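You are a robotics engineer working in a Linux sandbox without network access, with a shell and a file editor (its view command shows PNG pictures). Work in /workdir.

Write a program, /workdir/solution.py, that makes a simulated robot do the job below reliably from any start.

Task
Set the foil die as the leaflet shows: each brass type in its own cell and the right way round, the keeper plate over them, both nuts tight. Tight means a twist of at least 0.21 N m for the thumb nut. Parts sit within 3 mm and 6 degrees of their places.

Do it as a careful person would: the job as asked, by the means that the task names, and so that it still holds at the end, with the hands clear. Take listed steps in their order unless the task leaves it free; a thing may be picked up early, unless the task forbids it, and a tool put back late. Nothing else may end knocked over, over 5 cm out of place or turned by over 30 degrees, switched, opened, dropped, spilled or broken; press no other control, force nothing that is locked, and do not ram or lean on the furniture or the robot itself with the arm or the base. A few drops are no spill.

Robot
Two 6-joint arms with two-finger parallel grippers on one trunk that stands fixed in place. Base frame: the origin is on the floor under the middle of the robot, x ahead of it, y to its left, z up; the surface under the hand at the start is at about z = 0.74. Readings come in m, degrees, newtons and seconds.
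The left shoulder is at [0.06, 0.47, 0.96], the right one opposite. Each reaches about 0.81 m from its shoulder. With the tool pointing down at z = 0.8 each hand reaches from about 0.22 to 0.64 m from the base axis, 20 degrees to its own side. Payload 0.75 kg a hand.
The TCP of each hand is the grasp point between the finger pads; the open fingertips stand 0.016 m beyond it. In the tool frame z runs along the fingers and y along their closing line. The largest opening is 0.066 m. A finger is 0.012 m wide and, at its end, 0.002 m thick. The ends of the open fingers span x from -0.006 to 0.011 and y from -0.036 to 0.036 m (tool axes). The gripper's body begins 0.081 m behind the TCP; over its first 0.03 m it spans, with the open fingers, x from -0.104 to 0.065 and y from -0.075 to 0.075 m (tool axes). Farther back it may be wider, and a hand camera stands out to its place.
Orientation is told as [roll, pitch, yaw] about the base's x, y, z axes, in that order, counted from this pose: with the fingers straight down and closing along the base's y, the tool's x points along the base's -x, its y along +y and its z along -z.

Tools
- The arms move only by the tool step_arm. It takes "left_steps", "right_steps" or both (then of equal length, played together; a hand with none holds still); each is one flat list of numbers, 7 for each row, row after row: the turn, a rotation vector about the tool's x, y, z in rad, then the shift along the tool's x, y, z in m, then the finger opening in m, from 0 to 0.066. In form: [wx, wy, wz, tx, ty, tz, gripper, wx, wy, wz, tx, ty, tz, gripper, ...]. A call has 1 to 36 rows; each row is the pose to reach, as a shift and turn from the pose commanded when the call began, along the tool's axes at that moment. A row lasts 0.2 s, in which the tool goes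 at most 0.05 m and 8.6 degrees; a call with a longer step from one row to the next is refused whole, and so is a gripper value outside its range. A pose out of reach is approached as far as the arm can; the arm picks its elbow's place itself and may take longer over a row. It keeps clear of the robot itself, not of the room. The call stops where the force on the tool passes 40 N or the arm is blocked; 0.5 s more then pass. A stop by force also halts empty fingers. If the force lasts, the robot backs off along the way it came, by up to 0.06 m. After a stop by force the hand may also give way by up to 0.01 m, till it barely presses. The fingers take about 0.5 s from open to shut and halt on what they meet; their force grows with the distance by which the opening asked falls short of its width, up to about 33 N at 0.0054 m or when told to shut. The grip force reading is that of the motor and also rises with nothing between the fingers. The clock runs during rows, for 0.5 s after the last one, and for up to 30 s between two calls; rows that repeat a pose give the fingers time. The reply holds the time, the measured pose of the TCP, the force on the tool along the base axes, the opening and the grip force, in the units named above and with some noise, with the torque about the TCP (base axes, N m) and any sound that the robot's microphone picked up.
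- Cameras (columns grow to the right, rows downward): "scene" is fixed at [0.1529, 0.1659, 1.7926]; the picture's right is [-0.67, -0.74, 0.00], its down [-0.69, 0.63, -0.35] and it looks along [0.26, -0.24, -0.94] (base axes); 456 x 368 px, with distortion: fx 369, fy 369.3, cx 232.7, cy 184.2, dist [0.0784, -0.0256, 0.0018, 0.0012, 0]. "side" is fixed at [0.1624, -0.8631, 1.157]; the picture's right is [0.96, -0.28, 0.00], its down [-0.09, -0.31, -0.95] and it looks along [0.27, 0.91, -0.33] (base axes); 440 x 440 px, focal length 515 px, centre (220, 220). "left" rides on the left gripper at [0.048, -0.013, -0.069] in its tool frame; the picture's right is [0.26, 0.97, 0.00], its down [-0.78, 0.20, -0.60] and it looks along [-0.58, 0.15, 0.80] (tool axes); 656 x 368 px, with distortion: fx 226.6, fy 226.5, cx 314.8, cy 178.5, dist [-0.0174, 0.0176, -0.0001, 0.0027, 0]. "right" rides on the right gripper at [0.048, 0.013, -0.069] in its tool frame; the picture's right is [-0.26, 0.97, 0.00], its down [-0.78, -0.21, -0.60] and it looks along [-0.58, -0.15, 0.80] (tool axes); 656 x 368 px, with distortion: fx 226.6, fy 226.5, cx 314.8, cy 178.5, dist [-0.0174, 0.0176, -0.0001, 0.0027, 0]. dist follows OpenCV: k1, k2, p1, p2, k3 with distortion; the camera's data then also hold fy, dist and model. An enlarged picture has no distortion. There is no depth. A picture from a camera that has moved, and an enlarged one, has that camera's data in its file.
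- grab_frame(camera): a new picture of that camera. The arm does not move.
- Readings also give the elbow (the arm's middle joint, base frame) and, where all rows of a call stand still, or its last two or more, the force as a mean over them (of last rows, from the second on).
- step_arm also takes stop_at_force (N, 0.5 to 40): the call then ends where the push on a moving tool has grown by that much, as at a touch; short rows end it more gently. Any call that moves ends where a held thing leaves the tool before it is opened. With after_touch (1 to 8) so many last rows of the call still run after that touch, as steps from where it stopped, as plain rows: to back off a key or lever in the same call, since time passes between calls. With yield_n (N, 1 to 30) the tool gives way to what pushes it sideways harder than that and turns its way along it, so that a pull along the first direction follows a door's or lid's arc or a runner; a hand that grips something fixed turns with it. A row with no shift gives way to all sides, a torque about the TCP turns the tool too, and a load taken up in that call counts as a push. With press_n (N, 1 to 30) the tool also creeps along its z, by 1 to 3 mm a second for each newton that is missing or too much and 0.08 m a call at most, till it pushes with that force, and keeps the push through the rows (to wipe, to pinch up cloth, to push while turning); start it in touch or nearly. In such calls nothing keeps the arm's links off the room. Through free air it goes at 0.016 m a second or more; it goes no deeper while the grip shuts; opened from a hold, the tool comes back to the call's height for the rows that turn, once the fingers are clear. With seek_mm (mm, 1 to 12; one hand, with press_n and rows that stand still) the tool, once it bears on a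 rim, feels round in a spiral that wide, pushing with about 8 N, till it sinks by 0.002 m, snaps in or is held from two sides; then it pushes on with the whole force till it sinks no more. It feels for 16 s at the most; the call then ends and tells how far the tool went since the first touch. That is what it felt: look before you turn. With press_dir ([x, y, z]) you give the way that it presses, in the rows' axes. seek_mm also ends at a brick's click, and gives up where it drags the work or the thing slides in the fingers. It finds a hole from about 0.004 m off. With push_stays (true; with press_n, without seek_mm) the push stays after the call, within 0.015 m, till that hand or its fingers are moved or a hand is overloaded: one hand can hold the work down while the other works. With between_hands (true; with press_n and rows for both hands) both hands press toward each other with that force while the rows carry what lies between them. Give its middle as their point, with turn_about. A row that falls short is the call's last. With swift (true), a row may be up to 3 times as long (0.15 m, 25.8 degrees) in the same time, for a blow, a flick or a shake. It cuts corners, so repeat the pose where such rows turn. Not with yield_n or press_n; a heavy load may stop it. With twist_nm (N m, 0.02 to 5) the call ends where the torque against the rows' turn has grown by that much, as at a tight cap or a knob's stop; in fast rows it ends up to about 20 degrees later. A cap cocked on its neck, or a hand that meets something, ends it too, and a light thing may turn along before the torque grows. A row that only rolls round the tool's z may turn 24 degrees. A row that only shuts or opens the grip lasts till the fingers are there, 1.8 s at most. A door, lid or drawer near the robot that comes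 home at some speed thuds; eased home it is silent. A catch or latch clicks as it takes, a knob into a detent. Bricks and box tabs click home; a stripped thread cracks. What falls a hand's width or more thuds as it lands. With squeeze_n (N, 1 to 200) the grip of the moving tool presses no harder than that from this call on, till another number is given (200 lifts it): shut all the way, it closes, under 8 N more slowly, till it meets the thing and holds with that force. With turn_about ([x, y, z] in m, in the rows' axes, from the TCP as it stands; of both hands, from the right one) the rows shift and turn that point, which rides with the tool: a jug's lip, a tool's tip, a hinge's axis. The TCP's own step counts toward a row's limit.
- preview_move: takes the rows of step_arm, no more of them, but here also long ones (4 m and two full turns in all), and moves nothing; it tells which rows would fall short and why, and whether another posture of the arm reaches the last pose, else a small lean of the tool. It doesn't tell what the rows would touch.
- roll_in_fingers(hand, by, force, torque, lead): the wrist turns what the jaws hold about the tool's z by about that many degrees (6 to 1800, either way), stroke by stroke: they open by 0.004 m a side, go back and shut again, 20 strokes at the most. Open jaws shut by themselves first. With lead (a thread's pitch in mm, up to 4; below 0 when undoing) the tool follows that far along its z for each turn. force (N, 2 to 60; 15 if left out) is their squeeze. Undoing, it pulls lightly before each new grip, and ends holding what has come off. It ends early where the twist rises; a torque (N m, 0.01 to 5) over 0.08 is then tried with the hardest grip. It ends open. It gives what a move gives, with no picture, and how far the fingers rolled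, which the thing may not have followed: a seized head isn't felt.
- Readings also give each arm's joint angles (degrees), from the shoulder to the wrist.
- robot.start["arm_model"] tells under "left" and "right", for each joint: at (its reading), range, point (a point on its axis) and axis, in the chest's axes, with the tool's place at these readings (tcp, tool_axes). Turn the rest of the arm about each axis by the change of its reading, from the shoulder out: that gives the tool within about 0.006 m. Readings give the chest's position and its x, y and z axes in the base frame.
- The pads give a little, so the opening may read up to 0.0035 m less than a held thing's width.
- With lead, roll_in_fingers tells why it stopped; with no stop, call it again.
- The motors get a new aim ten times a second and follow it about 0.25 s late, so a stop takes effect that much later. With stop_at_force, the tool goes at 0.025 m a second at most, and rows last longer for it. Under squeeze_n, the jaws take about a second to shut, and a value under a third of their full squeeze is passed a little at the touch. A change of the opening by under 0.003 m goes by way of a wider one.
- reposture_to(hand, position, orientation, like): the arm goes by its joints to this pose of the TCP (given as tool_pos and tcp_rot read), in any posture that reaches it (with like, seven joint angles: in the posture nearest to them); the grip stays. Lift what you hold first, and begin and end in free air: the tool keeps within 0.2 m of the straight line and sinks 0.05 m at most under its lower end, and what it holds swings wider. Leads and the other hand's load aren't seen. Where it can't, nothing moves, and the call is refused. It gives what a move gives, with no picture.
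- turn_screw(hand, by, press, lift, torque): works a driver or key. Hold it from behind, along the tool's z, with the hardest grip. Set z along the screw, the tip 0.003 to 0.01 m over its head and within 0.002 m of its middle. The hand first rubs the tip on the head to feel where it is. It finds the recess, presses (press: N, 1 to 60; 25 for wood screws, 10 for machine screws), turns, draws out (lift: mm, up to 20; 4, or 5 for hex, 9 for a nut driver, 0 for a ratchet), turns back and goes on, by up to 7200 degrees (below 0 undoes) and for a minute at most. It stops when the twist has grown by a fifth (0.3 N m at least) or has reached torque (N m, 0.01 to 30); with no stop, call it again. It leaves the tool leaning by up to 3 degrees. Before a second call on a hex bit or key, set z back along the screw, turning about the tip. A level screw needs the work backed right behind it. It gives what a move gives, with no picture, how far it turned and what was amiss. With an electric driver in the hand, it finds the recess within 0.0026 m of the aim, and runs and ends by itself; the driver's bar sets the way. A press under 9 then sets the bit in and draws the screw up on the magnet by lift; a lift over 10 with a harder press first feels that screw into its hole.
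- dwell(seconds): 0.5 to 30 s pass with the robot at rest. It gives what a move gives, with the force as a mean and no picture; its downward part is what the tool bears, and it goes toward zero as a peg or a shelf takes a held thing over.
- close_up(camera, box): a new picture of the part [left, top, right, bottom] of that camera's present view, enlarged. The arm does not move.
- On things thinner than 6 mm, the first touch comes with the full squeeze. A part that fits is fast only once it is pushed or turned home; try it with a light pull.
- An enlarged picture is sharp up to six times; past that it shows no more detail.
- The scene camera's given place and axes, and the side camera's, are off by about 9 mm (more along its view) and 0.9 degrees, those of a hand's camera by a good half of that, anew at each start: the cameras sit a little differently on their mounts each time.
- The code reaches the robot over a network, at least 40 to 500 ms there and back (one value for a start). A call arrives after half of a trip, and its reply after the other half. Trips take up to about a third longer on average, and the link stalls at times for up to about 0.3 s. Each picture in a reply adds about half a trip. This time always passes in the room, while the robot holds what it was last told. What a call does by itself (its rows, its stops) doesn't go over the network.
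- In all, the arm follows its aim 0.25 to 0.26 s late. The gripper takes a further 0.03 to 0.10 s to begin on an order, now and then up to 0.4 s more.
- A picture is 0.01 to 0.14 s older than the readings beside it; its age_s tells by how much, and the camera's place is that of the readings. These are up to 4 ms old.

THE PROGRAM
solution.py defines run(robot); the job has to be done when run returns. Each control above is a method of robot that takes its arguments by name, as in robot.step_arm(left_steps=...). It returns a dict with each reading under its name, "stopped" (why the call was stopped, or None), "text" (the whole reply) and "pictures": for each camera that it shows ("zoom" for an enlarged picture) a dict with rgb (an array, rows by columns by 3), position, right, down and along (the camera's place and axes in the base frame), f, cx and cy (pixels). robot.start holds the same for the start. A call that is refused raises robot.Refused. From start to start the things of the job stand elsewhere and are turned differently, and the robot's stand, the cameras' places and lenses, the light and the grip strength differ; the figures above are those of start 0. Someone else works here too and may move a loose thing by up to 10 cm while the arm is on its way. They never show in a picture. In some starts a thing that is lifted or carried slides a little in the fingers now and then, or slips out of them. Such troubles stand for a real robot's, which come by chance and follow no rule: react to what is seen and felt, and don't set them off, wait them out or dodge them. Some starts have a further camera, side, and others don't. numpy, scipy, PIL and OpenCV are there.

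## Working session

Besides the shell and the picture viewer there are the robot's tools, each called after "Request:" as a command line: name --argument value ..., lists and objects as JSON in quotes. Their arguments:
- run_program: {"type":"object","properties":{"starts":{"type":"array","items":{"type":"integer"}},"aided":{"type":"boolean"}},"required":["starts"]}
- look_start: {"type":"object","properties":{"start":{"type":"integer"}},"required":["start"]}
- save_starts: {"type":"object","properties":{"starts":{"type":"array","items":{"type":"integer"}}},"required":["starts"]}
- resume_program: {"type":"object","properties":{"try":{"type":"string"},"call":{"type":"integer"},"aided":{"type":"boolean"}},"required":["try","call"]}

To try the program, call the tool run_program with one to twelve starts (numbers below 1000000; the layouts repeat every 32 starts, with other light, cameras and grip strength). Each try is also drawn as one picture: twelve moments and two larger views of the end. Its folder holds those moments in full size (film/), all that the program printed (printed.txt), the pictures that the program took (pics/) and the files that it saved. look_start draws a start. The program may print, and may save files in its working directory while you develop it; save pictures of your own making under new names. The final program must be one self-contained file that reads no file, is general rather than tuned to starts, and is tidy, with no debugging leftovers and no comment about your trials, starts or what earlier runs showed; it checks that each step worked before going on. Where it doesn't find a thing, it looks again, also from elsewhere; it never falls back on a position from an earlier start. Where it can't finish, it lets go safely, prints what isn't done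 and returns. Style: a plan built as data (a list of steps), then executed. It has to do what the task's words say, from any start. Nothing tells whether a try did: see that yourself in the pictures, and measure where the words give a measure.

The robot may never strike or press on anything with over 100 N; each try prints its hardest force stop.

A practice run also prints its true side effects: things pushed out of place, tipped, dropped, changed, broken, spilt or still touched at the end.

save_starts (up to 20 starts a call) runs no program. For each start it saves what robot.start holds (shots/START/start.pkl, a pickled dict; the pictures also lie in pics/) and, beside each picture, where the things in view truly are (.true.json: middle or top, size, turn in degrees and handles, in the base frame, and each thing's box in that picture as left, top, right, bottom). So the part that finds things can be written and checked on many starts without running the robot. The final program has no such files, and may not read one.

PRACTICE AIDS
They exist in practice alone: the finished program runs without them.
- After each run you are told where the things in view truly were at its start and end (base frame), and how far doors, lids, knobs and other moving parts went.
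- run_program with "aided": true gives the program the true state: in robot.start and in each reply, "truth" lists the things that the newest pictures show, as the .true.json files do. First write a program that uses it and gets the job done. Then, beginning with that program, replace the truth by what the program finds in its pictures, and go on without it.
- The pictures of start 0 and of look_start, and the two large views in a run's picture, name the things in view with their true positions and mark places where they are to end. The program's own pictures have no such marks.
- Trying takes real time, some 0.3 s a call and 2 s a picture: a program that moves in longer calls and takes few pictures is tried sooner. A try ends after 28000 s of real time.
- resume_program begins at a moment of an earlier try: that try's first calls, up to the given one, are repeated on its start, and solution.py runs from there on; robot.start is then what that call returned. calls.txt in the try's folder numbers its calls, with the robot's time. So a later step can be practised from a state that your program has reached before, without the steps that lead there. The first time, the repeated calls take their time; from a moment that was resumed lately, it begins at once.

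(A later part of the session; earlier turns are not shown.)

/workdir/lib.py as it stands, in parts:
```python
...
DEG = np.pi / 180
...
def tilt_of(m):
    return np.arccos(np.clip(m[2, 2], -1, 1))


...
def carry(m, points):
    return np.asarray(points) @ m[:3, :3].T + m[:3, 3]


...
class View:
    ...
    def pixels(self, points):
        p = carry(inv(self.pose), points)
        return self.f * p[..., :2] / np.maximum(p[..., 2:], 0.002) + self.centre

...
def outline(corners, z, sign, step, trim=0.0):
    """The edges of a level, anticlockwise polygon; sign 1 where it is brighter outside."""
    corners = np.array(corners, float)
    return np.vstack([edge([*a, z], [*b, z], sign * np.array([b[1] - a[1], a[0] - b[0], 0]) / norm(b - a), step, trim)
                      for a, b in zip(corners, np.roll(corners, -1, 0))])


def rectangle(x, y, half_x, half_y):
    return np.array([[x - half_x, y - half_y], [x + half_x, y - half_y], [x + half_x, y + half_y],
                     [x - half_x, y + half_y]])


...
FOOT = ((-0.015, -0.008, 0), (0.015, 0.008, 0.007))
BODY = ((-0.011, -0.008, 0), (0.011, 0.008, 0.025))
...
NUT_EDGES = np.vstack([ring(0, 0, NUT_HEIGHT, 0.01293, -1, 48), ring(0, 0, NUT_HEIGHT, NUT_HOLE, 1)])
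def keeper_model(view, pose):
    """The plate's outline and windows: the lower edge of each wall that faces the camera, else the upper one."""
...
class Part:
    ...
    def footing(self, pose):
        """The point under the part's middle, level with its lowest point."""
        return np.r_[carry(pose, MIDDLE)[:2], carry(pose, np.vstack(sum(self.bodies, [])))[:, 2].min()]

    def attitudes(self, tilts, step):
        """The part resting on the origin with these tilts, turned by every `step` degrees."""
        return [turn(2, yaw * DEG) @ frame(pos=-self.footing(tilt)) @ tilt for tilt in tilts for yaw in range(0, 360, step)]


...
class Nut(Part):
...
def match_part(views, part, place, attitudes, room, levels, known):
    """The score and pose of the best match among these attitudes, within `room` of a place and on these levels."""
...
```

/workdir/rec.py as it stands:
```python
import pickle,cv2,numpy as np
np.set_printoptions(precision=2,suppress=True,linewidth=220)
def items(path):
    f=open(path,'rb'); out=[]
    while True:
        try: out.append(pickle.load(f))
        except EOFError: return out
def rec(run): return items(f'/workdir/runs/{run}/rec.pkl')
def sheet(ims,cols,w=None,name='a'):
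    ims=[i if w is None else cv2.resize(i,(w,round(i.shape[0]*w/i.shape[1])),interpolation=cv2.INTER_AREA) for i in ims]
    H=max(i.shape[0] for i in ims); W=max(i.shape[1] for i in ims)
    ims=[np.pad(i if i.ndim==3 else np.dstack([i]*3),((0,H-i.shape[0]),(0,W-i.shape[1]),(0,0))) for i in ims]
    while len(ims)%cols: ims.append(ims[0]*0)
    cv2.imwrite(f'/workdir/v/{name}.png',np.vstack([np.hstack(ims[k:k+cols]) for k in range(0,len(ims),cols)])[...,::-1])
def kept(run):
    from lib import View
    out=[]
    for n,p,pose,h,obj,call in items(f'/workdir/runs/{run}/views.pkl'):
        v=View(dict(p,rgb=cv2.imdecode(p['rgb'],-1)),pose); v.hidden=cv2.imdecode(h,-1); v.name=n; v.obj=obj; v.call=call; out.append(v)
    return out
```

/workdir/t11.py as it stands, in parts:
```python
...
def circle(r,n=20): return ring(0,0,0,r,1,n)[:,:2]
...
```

Request:
run_program --starts '[108,109,110,111,112,113]' --aided true

```text
start 108: the program ran to its end; ended at 3151 s after 1229 calls; force stops 0; side effects: none; picture: runs/038_start108/film.png
truly, at the start (base frame, m): letter b type middle [0.441, -0.315, 0.754], turned -67.0 degrees; letter r type middle [0.572, 0.059, 0.754], turned 19.0 degrees; letter i type middle [0.521, 0.212, 0.754], turned -108.0 degrees; letter m type middle [0.513, -0.368, 0.754], turned 178.0 degrees; letter c type middle [0.348, 0.041, 0.754], turned -85.0 degrees; letter a type middle [0.478, -0.527, 0.754], turned -22.0 degrees; letter s type middle [0.418, 0.275, 0.754], turned -168.0 degrees; letter k type middle [0.342, -0.215, 0.754], turned -80.0 degrees; diamond type middle [0.413, 0.136, 0.754], turned -70.0 degrees; letter n type middle [0.51, -0.317, 0.754], turned 100.0 degrees; letter o type middle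 [0.5, 0.132, 0.754], turned -105.0 degrees; figure eight type middle [0.634, -0.389, 0.754], turned 73.0 degrees; diamond type middle [0.598, 0.131, 0.754], turned -117.0 degrees; keeper plate middle [0.655, -0.115, 0.761], turned -92.0 degrees; thumb nut middle [0.617, 0.192, 0.75], turned -75.0 degrees; thumb nut middle [0.677, -0.338, 0.75], turned -171.0 degrees
truly, at the end (base frame, m): letter b type middle [0.506, -0.17, 0.764], turned -91.0 degrees; letter r type middle [0.506, -0.15, 0.764], turned -90.0 degrees; letter i type middle [0.506, -0.13, 0.764], turned -90.0 degrees; letter m type middle [0.506, -0.11, 0.764], turned -90.0 degrees; letter c type middle [0.506, -0.09, 0.764], turned -90.0 degrees; letter a type middle [0.506, -0.07, 0.764], turned -90.0 degrees; letter s type middle [0.506, -0.05, 0.764], turned -90.0 degrees; letter k type middle [0.506, -0.03, 0.764], turned -90.0 degrees; diamond type middle [0.444, -0.06, 0.764], turned -90.0 degrees; letter n type middle [0.444, -0.12, 0.764], turned -90.0 degrees; letter o type middle [0.444, -0.1, 0.764], turned -90.0 degrees; figure eight type middle [0.444, -0.08, 0.764], turned -90.0 degrees; diamond type middle [0.444, -0.14, 0.764], turned -90.0 degrees; keeper plate middle [0.476, -0.099, 0.765], turned -90.0 degrees; thumb nut middle [0.475, 0.021, 0.772], turned -119.0 degrees; thumb nut middle [0.476, -0.221, 0.772], turned -163.0 degrees
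set the M in cell 5: the right arm was stopped
set the C in cell 4: the right arm was stopped
set the 8 in cell 10: the right arm was stopped
set the N in cell 12: the right arm was stopped
lay the keeper: the right arm was stopped
start the right nut: the right arm was stopped
start the right nut: the nut is not seen on its stud
tighten the right nut: the nut is not seen on its stud
tighten the right nut: the nut is not seen on its stud
tighten the right nut: the nut is not seen on its stud
tighten the right nut: the nut is not seen on its stud
tighten the right nut: the nut is not seen on its stud
tighten the right nut: the nut is not seen on its stud
tighten the right nut: the nut is not seen on its stud
Not done: tighten the right nut; clear the hands

start 109: the program ran to its end; ended at 2980 s after 1232 calls; force stops 0; side effects: none; picture: runs/038_start109/film.png
truly, at the start (base frame, m): letter b type middle [0.478, -0.29, 0.754], turned 140.0 degrees; letter r type middle [0.515, 0.111, 0.754], turned -153.0 degrees; letter i type middle [0.661, 0.256, 0.754], turned -117.0 degrees; letter m type middle [0.252, -0.26, 0.754], turned 167.0 degrees; letter c type middle [0.283, 0.047, 0.754], turned 96.0 degrees; letter a type middle [0.578, -0.351, 0.754], turned -175.0 degrees; letter s type middle [0.374, 0.341, 0.754], turned 68.0 degrees; letter k type middle [0.408, -0.299, 0.754], turned -90.0 degrees; diamond type middle [0.266, 0.13, 0.754], turned 144.0 degrees; letter n type middle [0.537, -0.302, 0.754], turned 14.0 degrees; letter o type middle [0.435, 0.102, 0.754], turned -87.0 degrees; figure eight type middle [0.422, -0.352, 0.754], turned -15.0 degrees; diamond type middle [0.578, 0.148, 0.754], turned -122.0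 degrees; keeper plate middle [0.619, -0.063, 0.761], turned -84.0 degrees; thumb nut middle [0.615, 0.194, 0.75], turned -96.0 degrees; thumb nut middle [0.654, -0.268, 0.75], turned 0.0 degrees
truly, at the end (base frame, m): letter b type middle [0.506, -0.171, 0.764], turned -90.0 degrees; letter r type middle [0.506, -0.15, 0.764], turned -90.0 degrees; letter i type middle [0.506, -0.13, 0.764], turned -90.0 degrees; letter m type middle [0.506, -0.11, 0.764], turned -90.0 degrees; letter c type middle [0.506, -0.09, 0.764], turned -90.0 degrees; letter a type middle [0.506, -0.07, 0.764], turned -90.0 degrees; letter s type middle [0.506, -0.05, 0.764], turned -90.0 degrees; letter k type middle [0.506, -0.03, 0.764], turned -90.0 degrees; diamond type middle [0.444, -0.14, 0.764], turned 90.0 degrees; letter n type middle [0.444, -0.12, 0.764], turned 90.0 degrees; letter o type middle [0.444, -0.1, 0.764], turned 90.0 degrees; figure eight type middle [0.444, -0.08, 0.764], turned -90.0 degrees; diamond type middle [0.444, -0.06, 0.764], turned -90.0 degrees; keeper plate middle [0.476, -0.099, 0.765], turned -90.0 degrees; thumb nut middle [0.475, 0.021, 0.772], turned -150.0 degrees; thumb nut middle [0.475, -0.221, 0.772], turned -26.0 degrees
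set the I in cell 6: the left arm was stopped
set the I in cell 6: the I is not where it was
set the R in cell 7: the left arm was stopped
set the R in cell 7: beyond the right arm's reach
set the S in cell 2: the left arm was stopped
set the C in cell 4: the right arm was stopped
set the diamond in cell 9: the left arm was stopped
lay the keeper: the right arm was stopped
start the left nut: the fingers do not get round the nut
start the left nut: the left arm was stopped
The die is set.

start 110: the program ran to its end; ended at 2918 s after 1088 calls; force stops 0; side effects: none; picture: runs/038_start110/film.png
truly, at the start (base frame, m): letter b type middle [0.468, -0.299, 0.754], turned -153.0 degrees; letter r type middle [0.423, 0.135, 0.754], turned -132.0 degrees; letter i type middle [0.637, 0.169, 0.754], turned -94.0 degrees; letter m type middle [0.244, -0.257, 0.754], turned 3.0 degrees; letter c type middle [0.265, 0.043, 0.754], turned 168.0 degrees; letter a type middle [0.449, -0.369, 0.754], turned 178.0 degrees; letter s type middle [0.519, 0.279, 0.754], turned 133.0 degrees; letter k type middle [0.359, -0.238, 0.754], turned 16.0 degrees; diamond type middle [0.48, 0.15, 0.754], turned 69.0 degrees; letter n type middle [0.533, -0.296, 0.754], turned -103.0 degrees; letter o type middle [0.371, 0.081, 0.754], turned 61.0 degrees; figure eight type middle [0.491, -0.397, 0.754], turned -105.0 degrees; diamond type middle [0.619, 0.133, 0.754], turned -77.0 degrees; keeper plate middle [0.627, -0.099, 0.761], turned -80.0 degrees; thumb nut middle [0.553, 0.123, 0.75], turned -123.0 degrees; thumb nut middle [0.688, -0.286, 0.75], turned 85.0 degrees
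truly, at the end (base frame, m): letter b type middle [0.506, -0.17, 0.764], turned -90.0 degrees; letter r type middle [0.506, -0.15, 0.764], turned -90.0 degrees; letter i type middle [0.506, -0.13, 0.764], turned -90.0 degrees; letter m type middle [0.506, -0.11, 0.764], turned -90.0 degrees; letter c type middle [0.506, -0.09, 0.764], turned -90.0 degrees; letter a type middle [0.506, -0.07, 0.764], turned -90.0 degrees; letter s type middle [0.506, -0.05, 0.764], turned -90.0 degrees; letter k type middle [0.506, -0.031, 0.764], turned -90.0 degrees; diamond type middle [0.444, -0.06, 0.764], turned 90.0 degrees; letter n type middle [0.444, -0.12, 0.764], turned -90.0 degrees; letter o type middle [0.444, -0.1, 0.764], turned 90.0 degrees; figure eight type middle [0.444, -0.08, 0.764], turned -90.0 degrees; diamond type middle [0.444, -0.14, 0.764], turned -90.0 degrees; keeper plate middle [0.476, -0.099, 0.765], turned -90.0 degrees; thumb nut middle [0.475, 0.021, 0.78], turned -164.0 degrees; thumb nut middle [0.474, -0.218, 0.783], turned 82.0 degrees
set the M in cell 5: the right arm was stopped
set the R in cell 7: the left arm was stopped
set the K in cell 1: the right arm was stopped
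set the K in cell 1: beyond the right arm's reach
set the K in cell 1: beyond the right arm's reach
set the S in cell 2: the left arm was stopped
set the diamond in cell 13: the left arm was stopped
start the left nut: the left arm was stopped
start the left nut: the left arm was stopped
start the right nut: the right arm was stopped
start the right nut: the fingers find no room by the nut
start the right nut: the fingers find no room by the nut
start the right nut: the fingers find no room by the nut
start the right nut: the fingers find no room by the nut
start the right nut: the nut is not where it was
start the right nut: the fingers find no room by the nut
Not done: start the right nut; tighten the left nut; tighten the right nut; clear the hands

start 111: the program ran to its end; ended at 2759 s after 1170 calls; force stops 0; side effects: none; picture: runs/038_start111/film.png
truly, at the start (base frame, m): letter b type middle [0.55, -0.337, 0.754], turned 88.0 degrees; letter r type middle [0.391, 0.14, 0.754], turned -87.0 degrees; letter i type middle [0.597, 0.207, 0.754], turned -73.0 degrees; letter m type middle [0.339, -0.282, 0.754], turned 74.0 degrees; letter c type middle [0.312, 0.004, 0.754], turned -47.0 degrees; letter a type middle [0.381, -0.437, 0.754], turned -74.0 degrees; letter s type middle [0.354, 0.234, 0.754], turned 106.0 degrees; letter k type middle [0.494, -0.344, 0.754], turned 150.0 degrees; diamond type middle [0.498, 0.101, 0.754], turned -45.0 degrees; letter n type middle [0.613, -0.274, 0.754], turned 85.0 degrees; letter o type middle [0.46, 0.199, 0.754], turned -65.0 degrees; figure eight type middle [0.542, -0.396, 0.754], turned -80.0 degrees; diamond type middle [0.62, 0.142, 0.754], turned -53.0 degrees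; keeper plate middle [0.618, -0.095, 0.761], turned -87.0 degrees; thumb nut middle [0.628, 0.088, 0.75], turned -57.0 degrees; thumb nut middle [0.666, -0.387, 0.75], turned -34.0 degrees
truly, at the end (base frame, m): letter b type middle [0.506, -0.171, 0.764], turned -90.0 degrees; letter r type middle [0.506, -0.151, 0.764], turned -90.0 degrees; letter i type middle [0.506, -0.13, 0.764], turned 90.0 degrees; letter m type middle [0.506, -0.11, 0.764], turned -90.0 degrees; letter c type middle [0.505, -0.091, 0.764], turned -90.0 degrees; letter a type middle [0.506, -0.07, 0.764], turned -90.0 degrees; letter s type middle [0.506, -0.05, 0.764], turned -91.0 degrees; letter k type middle [0.506, -0.03, 0.764], turned -90.0 degrees; diamond type middle [0.443, -0.06, 0.764], turned -90.0 degrees; letter n type middle [0.444, -0.12, 0.764], turned 90.0 degrees; letter o type middle [0.444, -0.1, 0.764], turned -90.0 degrees; figure eight type middle [0.444, -0.08, 0.764], turned -90.0 degrees; diamond type middle [0.444, -0.14, 0.764], turned -90.0 degrees; keeper plate middle [0.475, -0.099, 0.765], turned -90.0 degrees; thumb nut middle [0.475, 0.021, 0.772], turned -117.0 degrees; thumb nut middle [0.475, -0.221, 0.772], turned -49.0 degrees
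set the I in cell 6: the left arm was stopped
set the R in cell 7: the R is not where it was
set the S in cell 2: the left arm was stopped
set the diamond in cell 9: the left arm was stopped
set the 8 in cell 10: the right arm was stopped
set the diamond in cell 13: the left arm was stopped
start the left nut: the left arm was stopped
The die is set.

start 112: the program ran to its end; ended at 907 s after 403 calls; force stops 0; side effects: none; picture: runs/038_start112/film.png
truly, at the start (base frame, m): letter b type middle [0.509, -0.261, 0.754], turned -82.0 degrees; letter r type middle [0.397, 0.178, 0.754], turned -101.0 degrees; letter i type middle [0.662, 0.257, 0.754], turned -63.0 degrees; letter m type middle [0.281, -0.272, 0.754], turned 167.0 degrees; letter c type middle [0.239, 0.095, 0.754], turned -19.0 degrees; letter a type middle [0.376, -0.36, 0.754], turned -71.0 degrees; letter s type middle [0.461, 0.229, 0.754], turned 113.0 degrees; letter k type middle [0.357, -0.091, 0.754], turned 0.0 degrees; diamond type middle [0.329, 0.173, 0.754], turned -142.0 degrees; letter n type middle [0.573, -0.259, 0.754], turned -18.0 degrees; letter o type middle [0.418, 0.294, 0.754], turned -104.0 degrees; figure eight type middle [0.582, -0.323, 0.754], turned 96.0 degrees; diamond type middle [0.548, 0.209, 0.754], turned -72.0 degrees; keeper plate middle [0.632, 0.017, 0.761], turned -94.0 degrees; thumb nut middle [0.494, 0.276, 0.75], turned -89.0 degrees; thumb nut middle [0.675, -0.258, 0.75], turned -140.0 degrees
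truly, at the end (base frame, m): letter b type middle [0.506, -0.07, 0.764], turned -90.0 degrees; letter r type middle [0.506, -0.05, 0.764], turned -90.0 degrees; letter i type middle [0.506, -0.03, 0.764], turned -90.0 degrees; letter m type middle [0.506, -0.01, 0.764], turned -90.0 degrees; letter c type middle [0.217, 0.1, 0.748], turned 162.0 degrees; letter a type middle [0.376, -0.36, 0.754], turned -71.0 degrees; letter s type middle [0.461, 0.229, 0.754], turned 113.0 degrees; letter k type middle [0.357, -0.091, 0.754], turned 0.0 degrees; diamond type middle [0.329, 0.173, 0.754], turned -142.0 degrees; letter n type middle [0.573, -0.259, 0.754], turned -18.0 degrees; letter o type middle [0.418, 0.294, 0.754], turned -104.0 degrees; figure eight type middle [0.582, -0.323, 0.754], turned 96.0 degrees; diamond type middle [0.548, 0.209, 0.754], turned -72.0 degrees; keeper plate middle [0.632, 0.017, 0.761], turned -94.0 degrees; thumb nut middle [0.494, 0.276, 0.75], turned -89.0 degrees; thumb nut middle [0.675, -0.258, 0.75], turned -140.0 degrees
set the M in cell 5: the right arm was stopped
set the I in cell 6: the left arm was stopped
set the R in cell 7: the left arm was stopped
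set the C in cell 4: the left arm was stopped
set the C in cell 4: the fingers find no room by the C
set the C in cell 4: the fingers find no room by the C
set the C in cell 4: the fingers find no room by the C
set the C in cell 4: the fingers find no room by the C
set the C in cell 4: the fingers find no room by the C
set the C in cell 4: the fingers find no room by the C
Not done: set the C in cell 4; set the A in cell 3; set the S in cell 2; set the K in cell 1; set the 8 in cell 10; set the o in cell 11; set the diamond in cell 9; set the N in cell 12; set the diamond in cell 13; check the types; lay the keeper; start the left nut; start the right nut; tighten the left nut; tighten the right nut; clear the hands

start 113: the program ran to its end; ended at 4121 s after 1447 calls; force stops 0; side effects: none; picture: runs/038_start113/film.png
truly, at the start (base frame, m): letter b type middle [0.527, -0.154, 0.754], turned -57.0 degrees; letter r type middle [0.367, 0.2, 0.754], turned 146.0 degrees; letter i type middle [0.52, 0.295, 0.754], turned 135.0 degrees; letter m type middle [0.311, -0.148, 0.754], turned 39.0 degrees; letter c type middle [0.43, 0.318, 0.754], turned -17.0 degrees; letter a type middle [0.606, -0.196, 0.754], turned -59.0 degrees; letter s type middle [0.651, 0.432, 0.754], turned -37.0 degrees; letter k type middle [0.326, -0.09, 0.754], turned -10.0 degrees; diamond type middle [0.442, 0.367, 0.754], turned 64.0 degrees; letter n type middle [0.626, -0.101, 0.754], turned 78.0 degrees; letter o type middle [0.56, 0.341, 0.754], turned -67.0 degrees; figure eight type middle [0.378, -0.171, 0.754], turned -132.0 degrees; diamond type middle [0.472, 0.317, 0.754], turned -90.0 degrees; keeper plate middle [0.631, 0.081,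 0.761], turned -90.0 degrees; thumb nut middle [0.576, 0.287, 0.75], turned -61.0 degrees; thumb nut middle [0.668, -0.178, 0.75], turned 123.0 degrees
truly, at the end (base frame, m): letter b type middle [0.506, 0.029, 0.764], turned -90.0 degrees; letter r type middle [0.506, 0.05, 0.764], turned -90.0 degrees; letter i type middle [0.506, 0.07, 0.764], turned 90.0 degrees; letter m type middle [0.506, 0.09, 0.764], turned -90.0 degrees; letter c type middle [0.506, 0.11, 0.764], turned -89.0 degrees; letter a type middle [0.506, 0.13, 0.764], turned -89.0 degrees; letter s type middle [0.506, 0.15, 0.764], turned -90.0 degrees; letter k type middle [0.506, 0.17, 0.764], turned -90.0 degrees; diamond type middle [0.444, 0.06, 0.764], turned 90.0 degrees; letter n type middle [0.444, 0.08, 0.764], turned -90.0 degrees; letter o type middle [0.444, 0.1, 0.764], turned -90.0 degrees; figure eight type middle [0.444, 0.119, 0.764], turned -90.0 degrees; diamond type middle [0.444, 0.14, 0.764], turned -90.0 degrees; keeper plate middle [0.475, 0.099, 0.765], turned -90.0 degrees; thumb nut middle [0.475, 0.221, 0.772], turned -101.0 degrees; thumb nut middle [0.475, -0.021, 0.772], turned -152.0 degrees
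set the C in cell 4: the left arm was stopped
set the A in cell 3: the right arm was stopped
set the K in cell 1: the left arm was stopped
set the diamond in cell 13: the left arm was stopped
set the N in cell 12: the left arm was stopped
set the diamond in cell 9: the left arm was stopped
set the diamond in cell 9: the left arm was stopped
lay the keeper: the left arm was stopped
start the left nut: the left arm was stopped
start the left nut: the nut is not where it was
start the left nut: the nut is not in the left hand
start the right nut: the right arm was stopped
The die is set.
```

```bash
cd /workdir && awk '/start the right nut/{f=1} f' runs/038_start108/log.txt | grep -v "    twist\|^spot" | cut -c1-170 | head -60; cat nv.py sv.py | head -50
```

```text
== call 737 ('start the right nut', 0) t 1952.6 real 1486
search nut [ 665.02 -335.08  740.29] score 99 tilt 0 [ 663.59 -336.5   740.  ]
MOVE nut right lean 10 0.028 [ 0.66 -0.34  0.74] 0 None
refind nut 0.92 [ 1.7  0.1  0.4  0.  -0.   0. ]
needs another grip
MOVE nut right lean 20 0.028 [ 0.67 -0.34  0.74] 0 None
refind nut 0.91 [-0.9  0.1 -0.1  0.   0.1  0. ]
at grip [-1.1 -0.4 -0.5 -0.1  0.3  0.1]
gripped 0.027 29.0
hold nut 0.83 54 0.82 [ 0.5  0.   0.  -0.   0.1 -0. ] 0.027
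DROP nut call 757 [ 463.69 -215.41  818.18]
TROUBLE start the right nut the right arm was stopped
== call 759 ('start the right nut', 1) t 2015.2 real 1530
search nut [ 465.35 -213.94  750.  ] score 90 tilt 46 [ 481.3  -182.25  761.  ]
search nut [ 481.3  -182.25  761.  ] score 53 tilt 46 [ 481.3  -182.25  761.  ]
MOVE nut right lean 30 0.028 [ 0.48 -0.17  0.77] 46 (array([0.32, 0.18]), 60, 0)
reshape nut 30.63 [ 2.6  0.5  2.7  6.5  0.  -6.3]
at grip [-0.2 -0.5  0.2 -0.1 -0.1  0.3]
gripped 0.0263 28.7
put [ 1.1  0.8 -0.9  0.3 -0.4 -0. ]
search nut [319.85 181.33 740.  ] score 61 tilt 0 [317.  179.9 740. ]
MOVE nut right lean 30 0.028 [0.32 0.18 0.74] 0 None
refind nut 0.69 [-4.4 -0.9 -0.1 -0.   0.1 -0. ]
refind nut 0.7 [-3.8 -0.7 -1.3  0.1  0.1  0. ]
at grip [ 1.  -1.2  1.8 -0.1 -0.2 -0.1]
gripped 0.0259 28.5
hold nut 0.46 11 0.16 [ 4.8  0.1  0.6 -0.4 -1.5  0. ] 0.0259
  above [1.  0.1 3.4]
  down  [ 2.6  1.6 -1.7]
hold nut 0.42 11 0.16 [ 4.6  0.  -0.3 -0.3 -1.  -0. ] 0.0259
  above [-2.7  0.2  2.9]
  down  [ 0.5  1.5 -1.6]
hold nut 0.37 0 0.0 [ 5.   0.9  0.1 -1.5  0.2 -0. ] 0.0259
  above [-0.1  1.3  2.7]
  down  [ 2.   3.1 -1.7]
hold nut 0.41 0 0.0 [ 3.8 -0.1  0.1  0.1  0.  -0. ] 0.0259
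  above [-0.3 -1.7  3.1]
  down  [ 2.6 -0.7 -1.6]
hold nut 0.36 10 0.14 [ 4.1  0.2  0.2 -0.9 -0.6 -0. ] 0.0259
  above [1.6 0.4 3.5]
  down  [ 5.2  1.1 -1.9]
hold nut 0.42 10 0.15 [ 4.4 -0.1 -0.2 -0.9 -0.7  0. ] 0.0259
  above [-3.4  2.1  2.7]
  down  [ 0.3  3.9 -1.6]
hold nut 0.38 13 0.2 [ 4.6 -0.2 -0.1 -1.9 -2.6  0. ] 0.0259
  above [-2.1 -2.1  3.2]
  down  [ 0.1 -0.3 -1.6]
hold nut 0.34 14 0.21 [ 4.6 -0.3  0.1 -1.9 -2.4 -0. ] 0.0259
  above [2.7 2.9 3.3]
  down  [ 4.5  3.3 -2. ]
hold nut 0.41 10 0.14 [ 4.5 -0.5  0.1  0.5  2.2 -0. ] 0.0259
  above [ 2.3 -2.   2.8]
  down  [ 4.4 -1.9 -2.1]
hold nut 0.37 13 0.19 [ 4.1 -0.3  0.1 -1.1 -1.9  0. ] 0.0259
  above [-4.  -1.1  2.7]
  down  [-4.8  0.1 -6.9]
  nut 0.26 8 0.11 [-6.04  0.7   7.75]
TROUBLE start the right nut the nut is not seen on its stud
== call 864 ('start the right nut', 2) t 2316.0 real 1824
search nut [ 464.94 -214.84  750.  ] score 95 tilt 0 [ 464.94 -216.27  754.  ]
import sys
from lib import *
from rec import *
ims=[]
for run,a,b,st in [x.split(':') for x in sys.argv[1:]]:
    V=[v for v in kept(run) if v.name=='nut' and int(a)<=v.call<=int(b)][::int(st)]
    for v in V:
        im=(255*(v.rgb/255.)**.8).astype(np.uint8).copy()
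        for u in v.pixels(carry(v.obj,NUT_EDGES[:,:3])): cv2.circle(im,tuple(np.round(u).astype(int).tolist()),2,(255,0,0),-1)
        im=cv2.resize(im,(460,round(im.shape[0]*460/im.shape[1])),interpolation=cv2.INTER_AREA)
        cv2.putText(im,f'{run[-3:]} {v.name} {v.call}',(4,16),0,.5,(255,60,60),1); ims.append(im)
sheet(ims,4)
import sys
from lib import *
from rec import *
run=sys.argv[1]; names=sys.argv[2].split(','); cols=int(sys.argv[3]) if len(sys.argv)>3 else 3; w=int(sys.argv[4]) if len(sys.argv)>4 else 500
sel=slice(*[int(x) if x else None for x in sys.argv[5].split(':')]) if len(sys.argv)>5 else slice(None)
V=[v for v in kept(run) if any(v.name.startswith(n) for n in names)][sel]
ims=[]
for v in V:
    im=cv2.resize(v.rgb,(w,round(v.rgb.shape[0]*w/v.rgb.shape[1])),interpolation=cv2.INTER_AREA)
    im=(255*(im/255.)**.75).astype(np.uint8)
    cv2.putText(im,f'{v.name} {v.call}',(4,16),0,.5,(255,60,60),1); ims.append(im)
sheet(ims,cols)
```

```bash
cd /workdir && awk '/call 864/{f=1} f' runs/038_start108/log.txt | grep -v "    twist\|^spot" | cut -c1-150 | head -44; cat > ov.py <<'EOF'
# ov.py run name a b [step] [cols] [width]: kept views with overlay
import sys
from lib import *
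from rec import *
run,names,a,b=sys.argv[1:5]; st=int(sys.argv[5]) if len(sys.argv)>5 else 1; cols=int(sys.argv[6]) if len(sys.argv)>6 else 3; w=int(sys.argv[7]) if len(sys.argv)>7 else 420
ims=[]
for v in [v for v in kept(run) if any(v.name.startswith(n) for n in names.split(',')) and int(a)<=v.call<=int(b)][::st]:
    im=(255*(v.rgb/255.)**.8).astype(np.uint8).copy()
    if v.obj is not None:
        if 'nut' in v.name: P=NUT_EDGES[:,:3]
        elif 'keeper' in v.name: P=keeper_model(v,v.obj)[0][0][:,:3]
        else: P=np.vstack([outline(rectangle(0,0,*box[1][:2]),z,1,.003)[:,:3] for box in (FOOT,BODY) for z in (box[0][2],box[1][2])])
        for u in v.pixels(carry(v.obj,P)): cv2.circle(im,tuple(np.round(u).astype(int).tolist()),2,(255,0,0),-1)
    im=cv2.resize(im,(w,round(im.shape[0]*w/im.shape[1])),interpolation=cv2.INTER_AREA)
    cv2.putText(im,f'{run[-3:]} {v.name} {v.call}',(4,16),0,.5,(255,60,60),1); ims.append(im)
sheet(ims,cols)
EOF
python3 ov.py 038_start108 "search nut,refind nut,hold nut,nut" 790 822 1 4 360
```

```text
== call 864 ('start the right nut', 2) t 2316.0 real 1824
search nut [ 464.94 -214.84  750.  ] score 95 tilt 0 [ 464.94 -216.27  754.  ]
== call 876 ('tighten the left nut', 0) t 2342.7 real 1853
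STROKES left 24 [24, 14, 11, 9, 9, 10, 12, 16]
  nut 0.92 46 0.64 [-0.79  0.32  9.16]
  nut 0.93 46 0.64 [-0.79  0.2   8.67]
  nut 0.93 37 0.51 [-1.58 -0.3   8.63]
  nut 0.93 40 0.56 [-1.53 -0.07  8.42]
  nut 0.94 49 0.68 [-1.5  -0.14  7.65]
  nut 0.92 49 0.68 [-0.65  0.25  7.05]
  nut 0.93 45 0.62 [-0.9   0.11  6.58]
  nut 0.93 48 0.67 [-1.04  0.36  5.85]
  nut 0.92 45 0.62 [-0.9   0.29  5.26]
  nut 0.92 41 0.57 [-1.28 -0.02  5.28]
  nut 0.91 39 0.54 [-1.51 -0.07  5.01]
  nut 0.91 43 0.6 [-1.26  0.04  4.24]
  nut 0.9 42 0.58 [-1.5  -0.07  3.77]
  nut 0.88 49 0.68 [-1.1  -0.1   3.23]
  nut 0.88 41 0.57 [-1.11  0.07  2.7 ]
  nut 0.88 46 0.64 [-1.4   0.04  2.18]
  nut 0.87 45 0.62 [-0.98  0.18  1.74]
== call 1124 ('tighten the right nut', 0) t 2841.3 real 2231
STROKES right 57 [0, 0, 0, 0, 0, 0, 0, 0, 0, 0, 0, 0, 0, 0, 0, 0, 0, 0, 0]
  nut 0.64 12 0.17 [-2.04 -0.58 -7.77]
TROUBLE tighten the right nut the nut is not seen on its stud
== call 1129 ('tighten the right nut', 1) t 2864.0 real 2245
search nut [ 464.94 -214.84  750.  ] score 96 tilt 0 [ 464.94 -216.27  757.5 ]
STROKES right 57 [0, 0, 0, 0, 0, 0, 0, 0, 0, 0, 0, 0, 0, 0, 0, 0, 0, 0, 0]
  nut 0.66 30 0.42 [ 0.39 -0.52 -3.4 ]
TROUBLE tighten the right nut the nut is not seen on its stud
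== call 1145 ('tighten the right nut', 2) t 2909.7 real 2277
search nut [ 464.94 -214.84  750.  ] score 95 tilt 0 [ 464.94 -216.27  757.5 ]
STROKES right 57 [0, 0, 0, 0, 0, 0, 0, 0, 0, 0, 0, 0, 0, 0, 0, 0, 0, 0, 0]
  nut 0.67 29 0.4 [ 0.55 -0.44 -3.48]
TROUBLE tighten the right nut the nut is not seen on its stud
== call 1161 ('tighten the right nut', 3) t 2955.5 real 2309
search nut [ 464.94 -214.84  750.  ] score 96 tilt 0 [ 464.94 -216.21  754.  ]
STROKES right 57 [0, 0, 0, 0, 0, 0, 0, 0, 0, 0, 0, 0, 0, 0, 0, 0, 0, 0, 0]
  nut 0.64 18 0.25 [-2.   -0.51 -7.5 ]
TROUBLE tighten the right nut the nut is not seen on its stud
== call 1177 ('tighten the right nut', 4) t 3001.0 real 2340
search nut [ 464.94 -214.84  750.  ] score 96 tilt 0 [ 464.94 -216.27  754.  ]
STROKES right 57 [0, 0, 0, 0, 0, 0, 0, 0, 0, 0, 0, 0, 0, 0, 0, 0, 0, 0, 0]
  nut 0.64 19 0.26 [-1.54 -0.47 -7.31]
```

View /workdir/v/a.png

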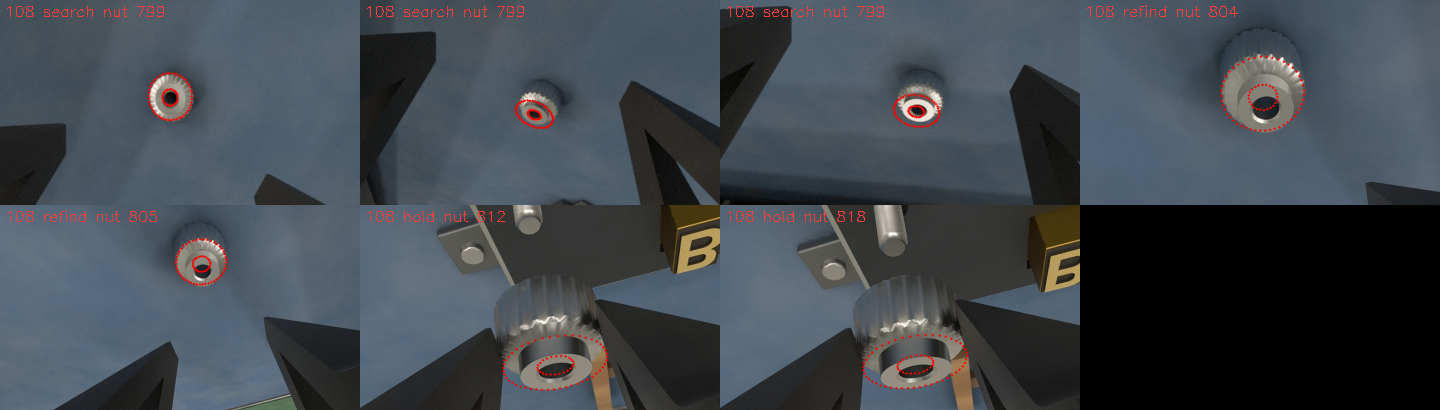

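```bash
cd /workdir && cat rec.py | head -40; cat > t19.py <<'EOF'
from lib import *
from rec import *
import glob,sys
nut=Nut('nut',(0,0))
def truth(run,call):
    R=load(run)
    for n,k,r in R[call-6:call+1][::-1]:
        if r.get('truth'): 
            t=[t for t in r['truth'] if t['name']=='thumb nut']
            if t: return t
    return []
for run in sorted(glob.glob('runs/038_*')):
    run=run[5:]
    V=[v for v in kept(run) if v.name=='search nut']
    for k in range(0,len(V),3):
        vs=V[k:k+3]; place=nut.footing(vs[0].obj)
        sc=[match_part(vs,nut,place,nut.attitudes([r],15 if 0<i<3 else 360),.006,place[2]+np.array([-.0035,0,.0035]),[])[0] for i,r in enumerate(nut.rests)]
        t=sorted(truth(run,vs[0].call),key=lambda t:norm(t['centre'][:2]-place[:2]))[:1]
        print(run[-3:],vs[0].call,round(tilt_of(vs[0].obj)/DEG),(place*1000).round(),np.round(sc),[(t['centre'],t['tilt']) for t in t])
EOF
python3 t19.py
```

```text
import pickle,cv2,numpy as np
np.set_printoptions(precision=2,suppress=True,linewidth=220)
def items(path):
    f=open(path,'rb'); out=[]
    while True:
        try: out.append(pickle.load(f))
        except EOFError: return out
def rec(run): return items(f'/workdir/runs/{run}/rec.pkl')
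def sheet(ims,cols,w=None,name='a'):
    ims=[i if w is None else cv2.resize(i,(w,round(i.shape[0]*w/i.shape[1])),interpolation=cv2.INTER_AREA) for i in ims]
    H=max(i.shape[0] for i in ims); W=max(i.shape[1] for i in ims)
    ims=[np.pad(i if i.ndim==3 else np.dstack([i]*3),((0,H-i.shape[0]),(0,W-i.shape[1]),(0,0))) for i in ims]
    while len(ims)%cols: ims.append(ims[0]*0)
    cv2.imwrite(f'/workdir/v/{name}.png',np.vstack([np.hstack(ims[k:k+cols]) for k in range(0,len(ims),cols)])[...,::-1])
def kept(run):
    from lib import View
    out=[]
    for n,p,pose,h,obj,call in items(f'/workdir/runs/{run}/views.pkl'):
        v=View(dict(p,rgb=cv2.imdecode(p['rgb'],-1)),pose); v.hidden=cv2.imdecode(h,-1); v.name=n; v.obj=obj; v.call=call; out.append(v)
    return outTraceback (most recent call last):
  File "/workdir/t19.py", line 18, in <module>
    t=sorted(truth(run,vs[0].call),key=lambda t:norm(t['centre'][:2]-place[:2]))[:1]
             ~~~~~^^^^^^^^^^^^^^^^
  File "/workdir/t19.py", line 6, in truth
    R=load(run)
      ^^^^
NameError: name 'load' is not defined. Did you mean: 'float'?
```

```bash
cd /workdir && sed -i 's/    R=load(run)/    R=RR(run)/; s/^nut=Nut/RR=functools.lru_cache(2)(rec)\nnut=Nut/' t19.py && python3 t19.py
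```

```text
108 723 0 [613. 198. 740.] [100.  50.  54.  46.] [([0.617, 0.192, 0.75], 0)]
108 745 0 [ 664. -337.  740.] [96. 54. 49. 45.] [([0.677, -0.338, 0.75], 0)]
108 771 46 [ 481. -182.  761.] [60. 89. 56. 31.] [([0.492, -0.191, 0.779], 143)]
108 778 46 [ 481. -182.  761.] [47. 51. 46. 33.] [([0.492, -0.191, 0.779], 143)]
108 799 0 [317. 180. 740.] [69. 45. 49. 55.] [([0.321, 0.171, 0.75], 180)]
108 876 0 [ 465. -216.  754.] [94. 59. 62. 54.] [([0.476, -0.221, 0.772], 180)]
108 1142 0 [ 465. -216.  758.] [91. 60. 62. 71.] [([0.476, -0.221, 0.772], 180)]
108 1158 0 [ 465. -216.  758.] [93. 61. 64. 73.] [([0.476, -0.221, 0.772], 180)]
108 1174 0 [ 465. -216.  754.] [95. 55. 60. 51.] [([0.476, -0.221, 0.772], 180)]
108 1190 0 [ 465. -216.  754.] [95. 56. 59. 51.] [([0.476, -0.221, 0.772], 180)]
108 1206 0 [ 465. -216.  754.] [93. 57. 59. 47.] [([0.476, -0.221, 0.772], 180)]
108 1222 0 [ 465. -216.  758.] [89. 58. 62. 70.] [([0.476, -0.221, 0.772], 180)]
109 695 0 [630. 175. 740.] [101.  45.  53.  47.] [([0.615, 0.194, 0.75], 0)]
109 724 0 [630. 175. 740.] [100.  46.  53.  45.] [([0.615, 0.194, 0.75], 0)]
109 759 0 [488.   1. 768.] [105.  45.  46.  48.] [([0.475, 0.021, 0.78], 0)]
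109 768 0 [ 667. -289.  740.] [91. 49. 47. 43.] [([0.654, -0.268, 0.75], 0)]
110 617 0 [574. 118. 740.] [94. 44. 49. 45.] [([0.553, 0.123, 0.75], 0)]
110 651 0 [497.  14. 768.] [107.  49.  48.  51.] [([0.475, 0.021, 0.78], 0)]
110 661 0 [ 713. -291.  740.] [93. 47. 48. 44.] [([0.688, -0.286, 0.75], 0)]
110 688 0 [ 499. -223.  775.] [27. 18. 23.  5.] [([0.474, -0.218, 0.783], 24)]
110 695 90 [ 537. -258.  740.] [ -0.  11.  30. -11.] [([0.474, -0.218, 0.783], 24)]
110 702 90 [ 461. -256.  740.] [-14.  -5.  13. -27.] [([0.474, -0.218, 0.783], 24)]
110 708 90 [ 470. -260.  740.] [  0.  20.  47. -13.] [([0.474, -0.218, 0.783], 24)]
110 715 90 [ 529. -156.  754.] [ -8.   9.  31. -25.] [([0.474, -0.218, 0.783], 24)]
110 721 90 [ 533. -257.  740.] [-14.   9.  34. -23.] [([0.474, -0.218, 0.783], 24)]
110 727 90 [ 530. -132.  754.] [-16.  26.  39. -27.] [([0.474, -0.218, 0.783], 24)]
110 733 90 [ 467. -256.  740.] [-2. 17. 24. -9.] [([0.474, -0.218, 0.783], 24)]
110 740 90 [ 466. -142.  754.] [  4.   4.  50. -28.] [([0.474, -0.218, 0.783], 24)]
110 746 90 [ 471. -126.  758.] [ -9.  22.  46. -21.] [([0.474, -0.218, 0.783], 24)]
110 765 90 [ 466. -128.  754.] [ -6.   7.  53. -31.] [([0.474, -0.218, 0.783], 24)]
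110 772 90 [ 445. -129.  768.] [ -9. -16.  14. -24.] [([0.474, -0.218, 0.783], 24)]
110 778 90 [ 468. -140.  754.] [ 14.   4.  57. -27.] [([0.474, -0.218, 0.783], 24)]
110 784 90 [466. -69. 754.] [ -5.   6.  36. -34.] [([0.475, 0.021, 0.78], 0)]
110 791 90 [ 529. -116.  754.] [-10.  13.  54. -37.] [([0.474, -0.218, 0.783], 24)]
110 797 90 [ 445. -200.  743.] [-23.   0.   4. -29.] [([0.474, -0.218, 0.783], 24)]
110 805 90 [445. -91. 740.] [-29. -14.  15. -36.] [([0.475, 0.021, 0.78], 0)]
110 811 90 [ 529. -120.  754.] [ -3.  38.  63. -22.] [([0.474, -0.218, 0.783], 24)]
110 830 90 [ 530. -132.  754.] [-18.  21.  56. -40.] [([0.474, -0.218, 0.783], 24)]
110 837 90 [ 473. -127.  754.] [-10.   5.  34. -33.] [([0.474, -0.218, 0.783], 24)]
110 843 90 [ 532. -156.  750.] [  4.  14.  47. -30.] [([0.474, -0.218, 0.783], 24)]
110 849 90 [534. -81. 750.] [-12.  10.  33. -24.] [([0.475, 0.021, 0.78], 0)]
110 856 90 [622. -76. 754.] [-38. -13.  -0. -45.] [([0.475, 0.021, 0.78], 0)]
110 862 90 [ 467. -144.  750.] [ -5.  -0.  33. -36.] [([0.474, -0.218, 0.783], 24)]
110 869 90 [465. -69. 750.] [ -4.  -2.  25. -25.] [([0.475, 0.021, 0.78], 0)]
110 876 90 [ 528. -119.  754.] [ -9.  19.  50. -34.] [([0.474, -0.218, 0.783], 24)]
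110 896 90 [ 530. -133.  754.] [-16.  23.  60. -40.] [([0.474, -0.218, 0.783], 24)]
110 903 46 [ 632. -163.  758.] [-38.  -8.  -6. -47.] [([0.474, -0.218, 0.783], 24)]
110 909 90 [ 467. -124.  750.] [ -2.  22.  55. -32.] [([0.474, -0.218, 0.783], 24)]
110 916 90 [ 532. -175.  754.] [ -3.   7.  22. -30.] [([0.474, -0.218, 0.783], 24)]
110 922 90 [533. -84. 750.] [-14.  16.  30. -27.] [([0.475, 0.021, 0.78], 0)]
110 929 90 [ 625. -211.  740.] [ -9.   7.  20. -21.] [([0.474, -0.218, 0.783], 24)]
110 937 90 [632. -28. 743.] [-35.  -1.   5. -40.] [([0.475, 0.021, 0.78], 0)]
110 943 90 [ 530. -133.  754.] [-11.  21.  51. -34.] [([0.474, -0.218, 0.783], 24)]
110 963 90 [ 528. -130.  758.] [-15.  17.  56. -37.] [([0.474, -0.218, 0.783], 24)]
110 970 90 [ 471. -127.  754.] [ -6.  11.  37. -26.] [([0.474, -0.218, 0.783], 24)]
110 976 90 [ 534. -177.  754.] [  0.  18.  39. -27.] [([0.474, -0.218, 0.783], 24)]
110 983 90 [534. -80. 750.] [ -4.   9.  44. -24.] [([0.475, 0.021, 0.78], 0)]
110 990 46 [ 636. -158.  758.] [-55.  -6. -14. -59.] [([0.474, -0.218, 0.783], 24)]
110 996 0 [ 499. -221.  768.] [58. 50. 40. 24.] [([0.474, -0.218, 0.783], 24)]
110 1003 90 [468. -69. 754.] [ -5.  -3.  24. -27.] [([0.475, 0.021, 0.78], 0)]
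110 1009 0 [ 498. -221.  772.] [50. 40. 38. 21.] [([0.474, -0.218, 0.783], 24)]
110 1026 0 [ 499. -223.  772.] [24. 24. 17.  1.] [([0.474, -0.218, 0.783], 24)]
110 1032 90 [ 461. -255.  740.] [ -5.  10.  36. -10.] [([0.474, -0.218, 0.783], 24)]
110 1038 90 [ 469. -258.  740.] [15. 18. 41. -7.] [([0.474, -0.218, 0.783], 24)]
110 1045 90 [ 471. -125.  750.] [-12.   5.  39. -30.] [([0.474, -0.218, 0.783], 24)]
110 1051 90 [ 552. -234.  740.] [-30.   5.  14. -41.] [([0.474, -0.218, 0.783], 24)]
110 1058 90 [ 462. -258.  740.] [ -5.  14.  42. -23.] [([0.474, -0.218, 0.783], 24)]
110 1064 90 [ 466. -147.  754.] [  1.   8.  29. -33.] [([0.474, -0.218, 0.783], 24)]
110 1070 90 [ 537. -261.  740.] [-11.   9.  38. -26.] [([0.474, -0.218, 0.783], 24)]
110 1077 90 [ 528. -131.  758.] [-11.   6.  68. -45.] [([0.474, -0.218, 0.783], 24)]
110 1084 90 [ 534. -118.  754.] [ -5.  18.  54. -32.] [([0.474, -0.218, 0.783], 24)]
111 645 0 [613.  80. 740.] [94. 43. 45. 46.] [([0.628, 0.088, 0.75], 0)]
111 669 0 [615.  80. 740.] [95. 44. 46. 46.] [([0.629, 0.088, 0.75], 0)]
111 693 0 [ 659. -398.  740.] [91. 50. 49. 43.] [([0.666, -0.387, 0.75], 0)]
113 765 0 [558. 286. 740.] [112.  53.  53.  61.] [([0.576, 0.287, 0.75], 0)]
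113 790 0 [459. 219. 772.] [42. 25. 33. 18.] [([0.475, 0.218, 0.783], 22)]
113 796 90 [419. 253. 740.] [ -7.  13.  30. -11.] [([0.475, 0.218, 0.783], 22)]
113 803 90 [429. 139. 754.] [ 12.   4.  49. -27.] [([0.475, 0.218, 0.783], 22)]
113 811 90 [425. 255. 740.] [-16.   4.  11. -25.] [([0.475, 0.218, 0.783], 22)]
113 817 46 [496. 227. 740.] [-6. 15.  3. -4.] [([0.475, 0.218, 0.783], 22)]
113 824 90 [424. 138. 754.] [  1.   3.  42. -34.] [([0.475, 0.218, 0.783], 22)]
113 830 90 [422. 253. 740.] [-8. 14. 15. -3.] [([0.475, 0.218, 0.783], 22)]
113 837 90 [492. 134. 750.] [-14.   1.  40. -29.] [([0.475, 0.218, 0.783], 22)]
113 843 90 [498. 253. 740.] [-22.   1.   1. -17.] [([0.475, 0.218, 0.783], 22)]
113 849 90 [426. 121. 750.] [ -6.   5.  35. -28.] [([0.475, 0.218, 0.783], 22)]
113 862 90 [425. 120. 754.] [ -4.  13.  25. -33.] [([0.475, 0.218, 0.783], 22)]
113 868 90 [402. 103. 758.] [-31.  -5.  16. -37.] [([0.475, 0.218, 0.783], 22)]
113 874 90 [425.  81. 754.] [-14.  11.  35. -34.] [([0.475, 0.218, 0.783], 22)]
113 881 0 [458. 216. 768.] [52. 41. 32. 23.] [([0.475, 0.218, 0.783], 22)]
113 887 90 [486. 130. 754.] [ -7.   5.  33. -25.] [([0.475, 0.218, 0.783], 22)]
113 894 90 [402.  66. 740.] [-31.   2.  19. -30.] [([0.475, 0.218, 0.783], 22)]
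113 900 46 [392. 219. 747.] [-37.  -4.  -4. -41.] [([0.475, 0.218, 0.783], 22)]
113 907 90 [487.  76. 754.] [-15.   5.  41. -36.] [([0.475, 0.218, 0.783], 22)]
113 913 0 [458. 216. 772.] [64. 32. 38. 26.] [([0.475, 0.218, 0.783], 22)]
113 932 0 [459. 220. 768.] [101.  40.  56.  38.] [([0.475, 0.221, 0.78], 0)]
113 941 0 [ 649. -179.  740.] [91. 44. 50. 43.] [([0.668, -0.178, 0.75], 0)]
113 966 0 [ 649. -178.  740.] [88. 41. 48. 40.] [([0.667, -0.177, 0.75], 0)]
```

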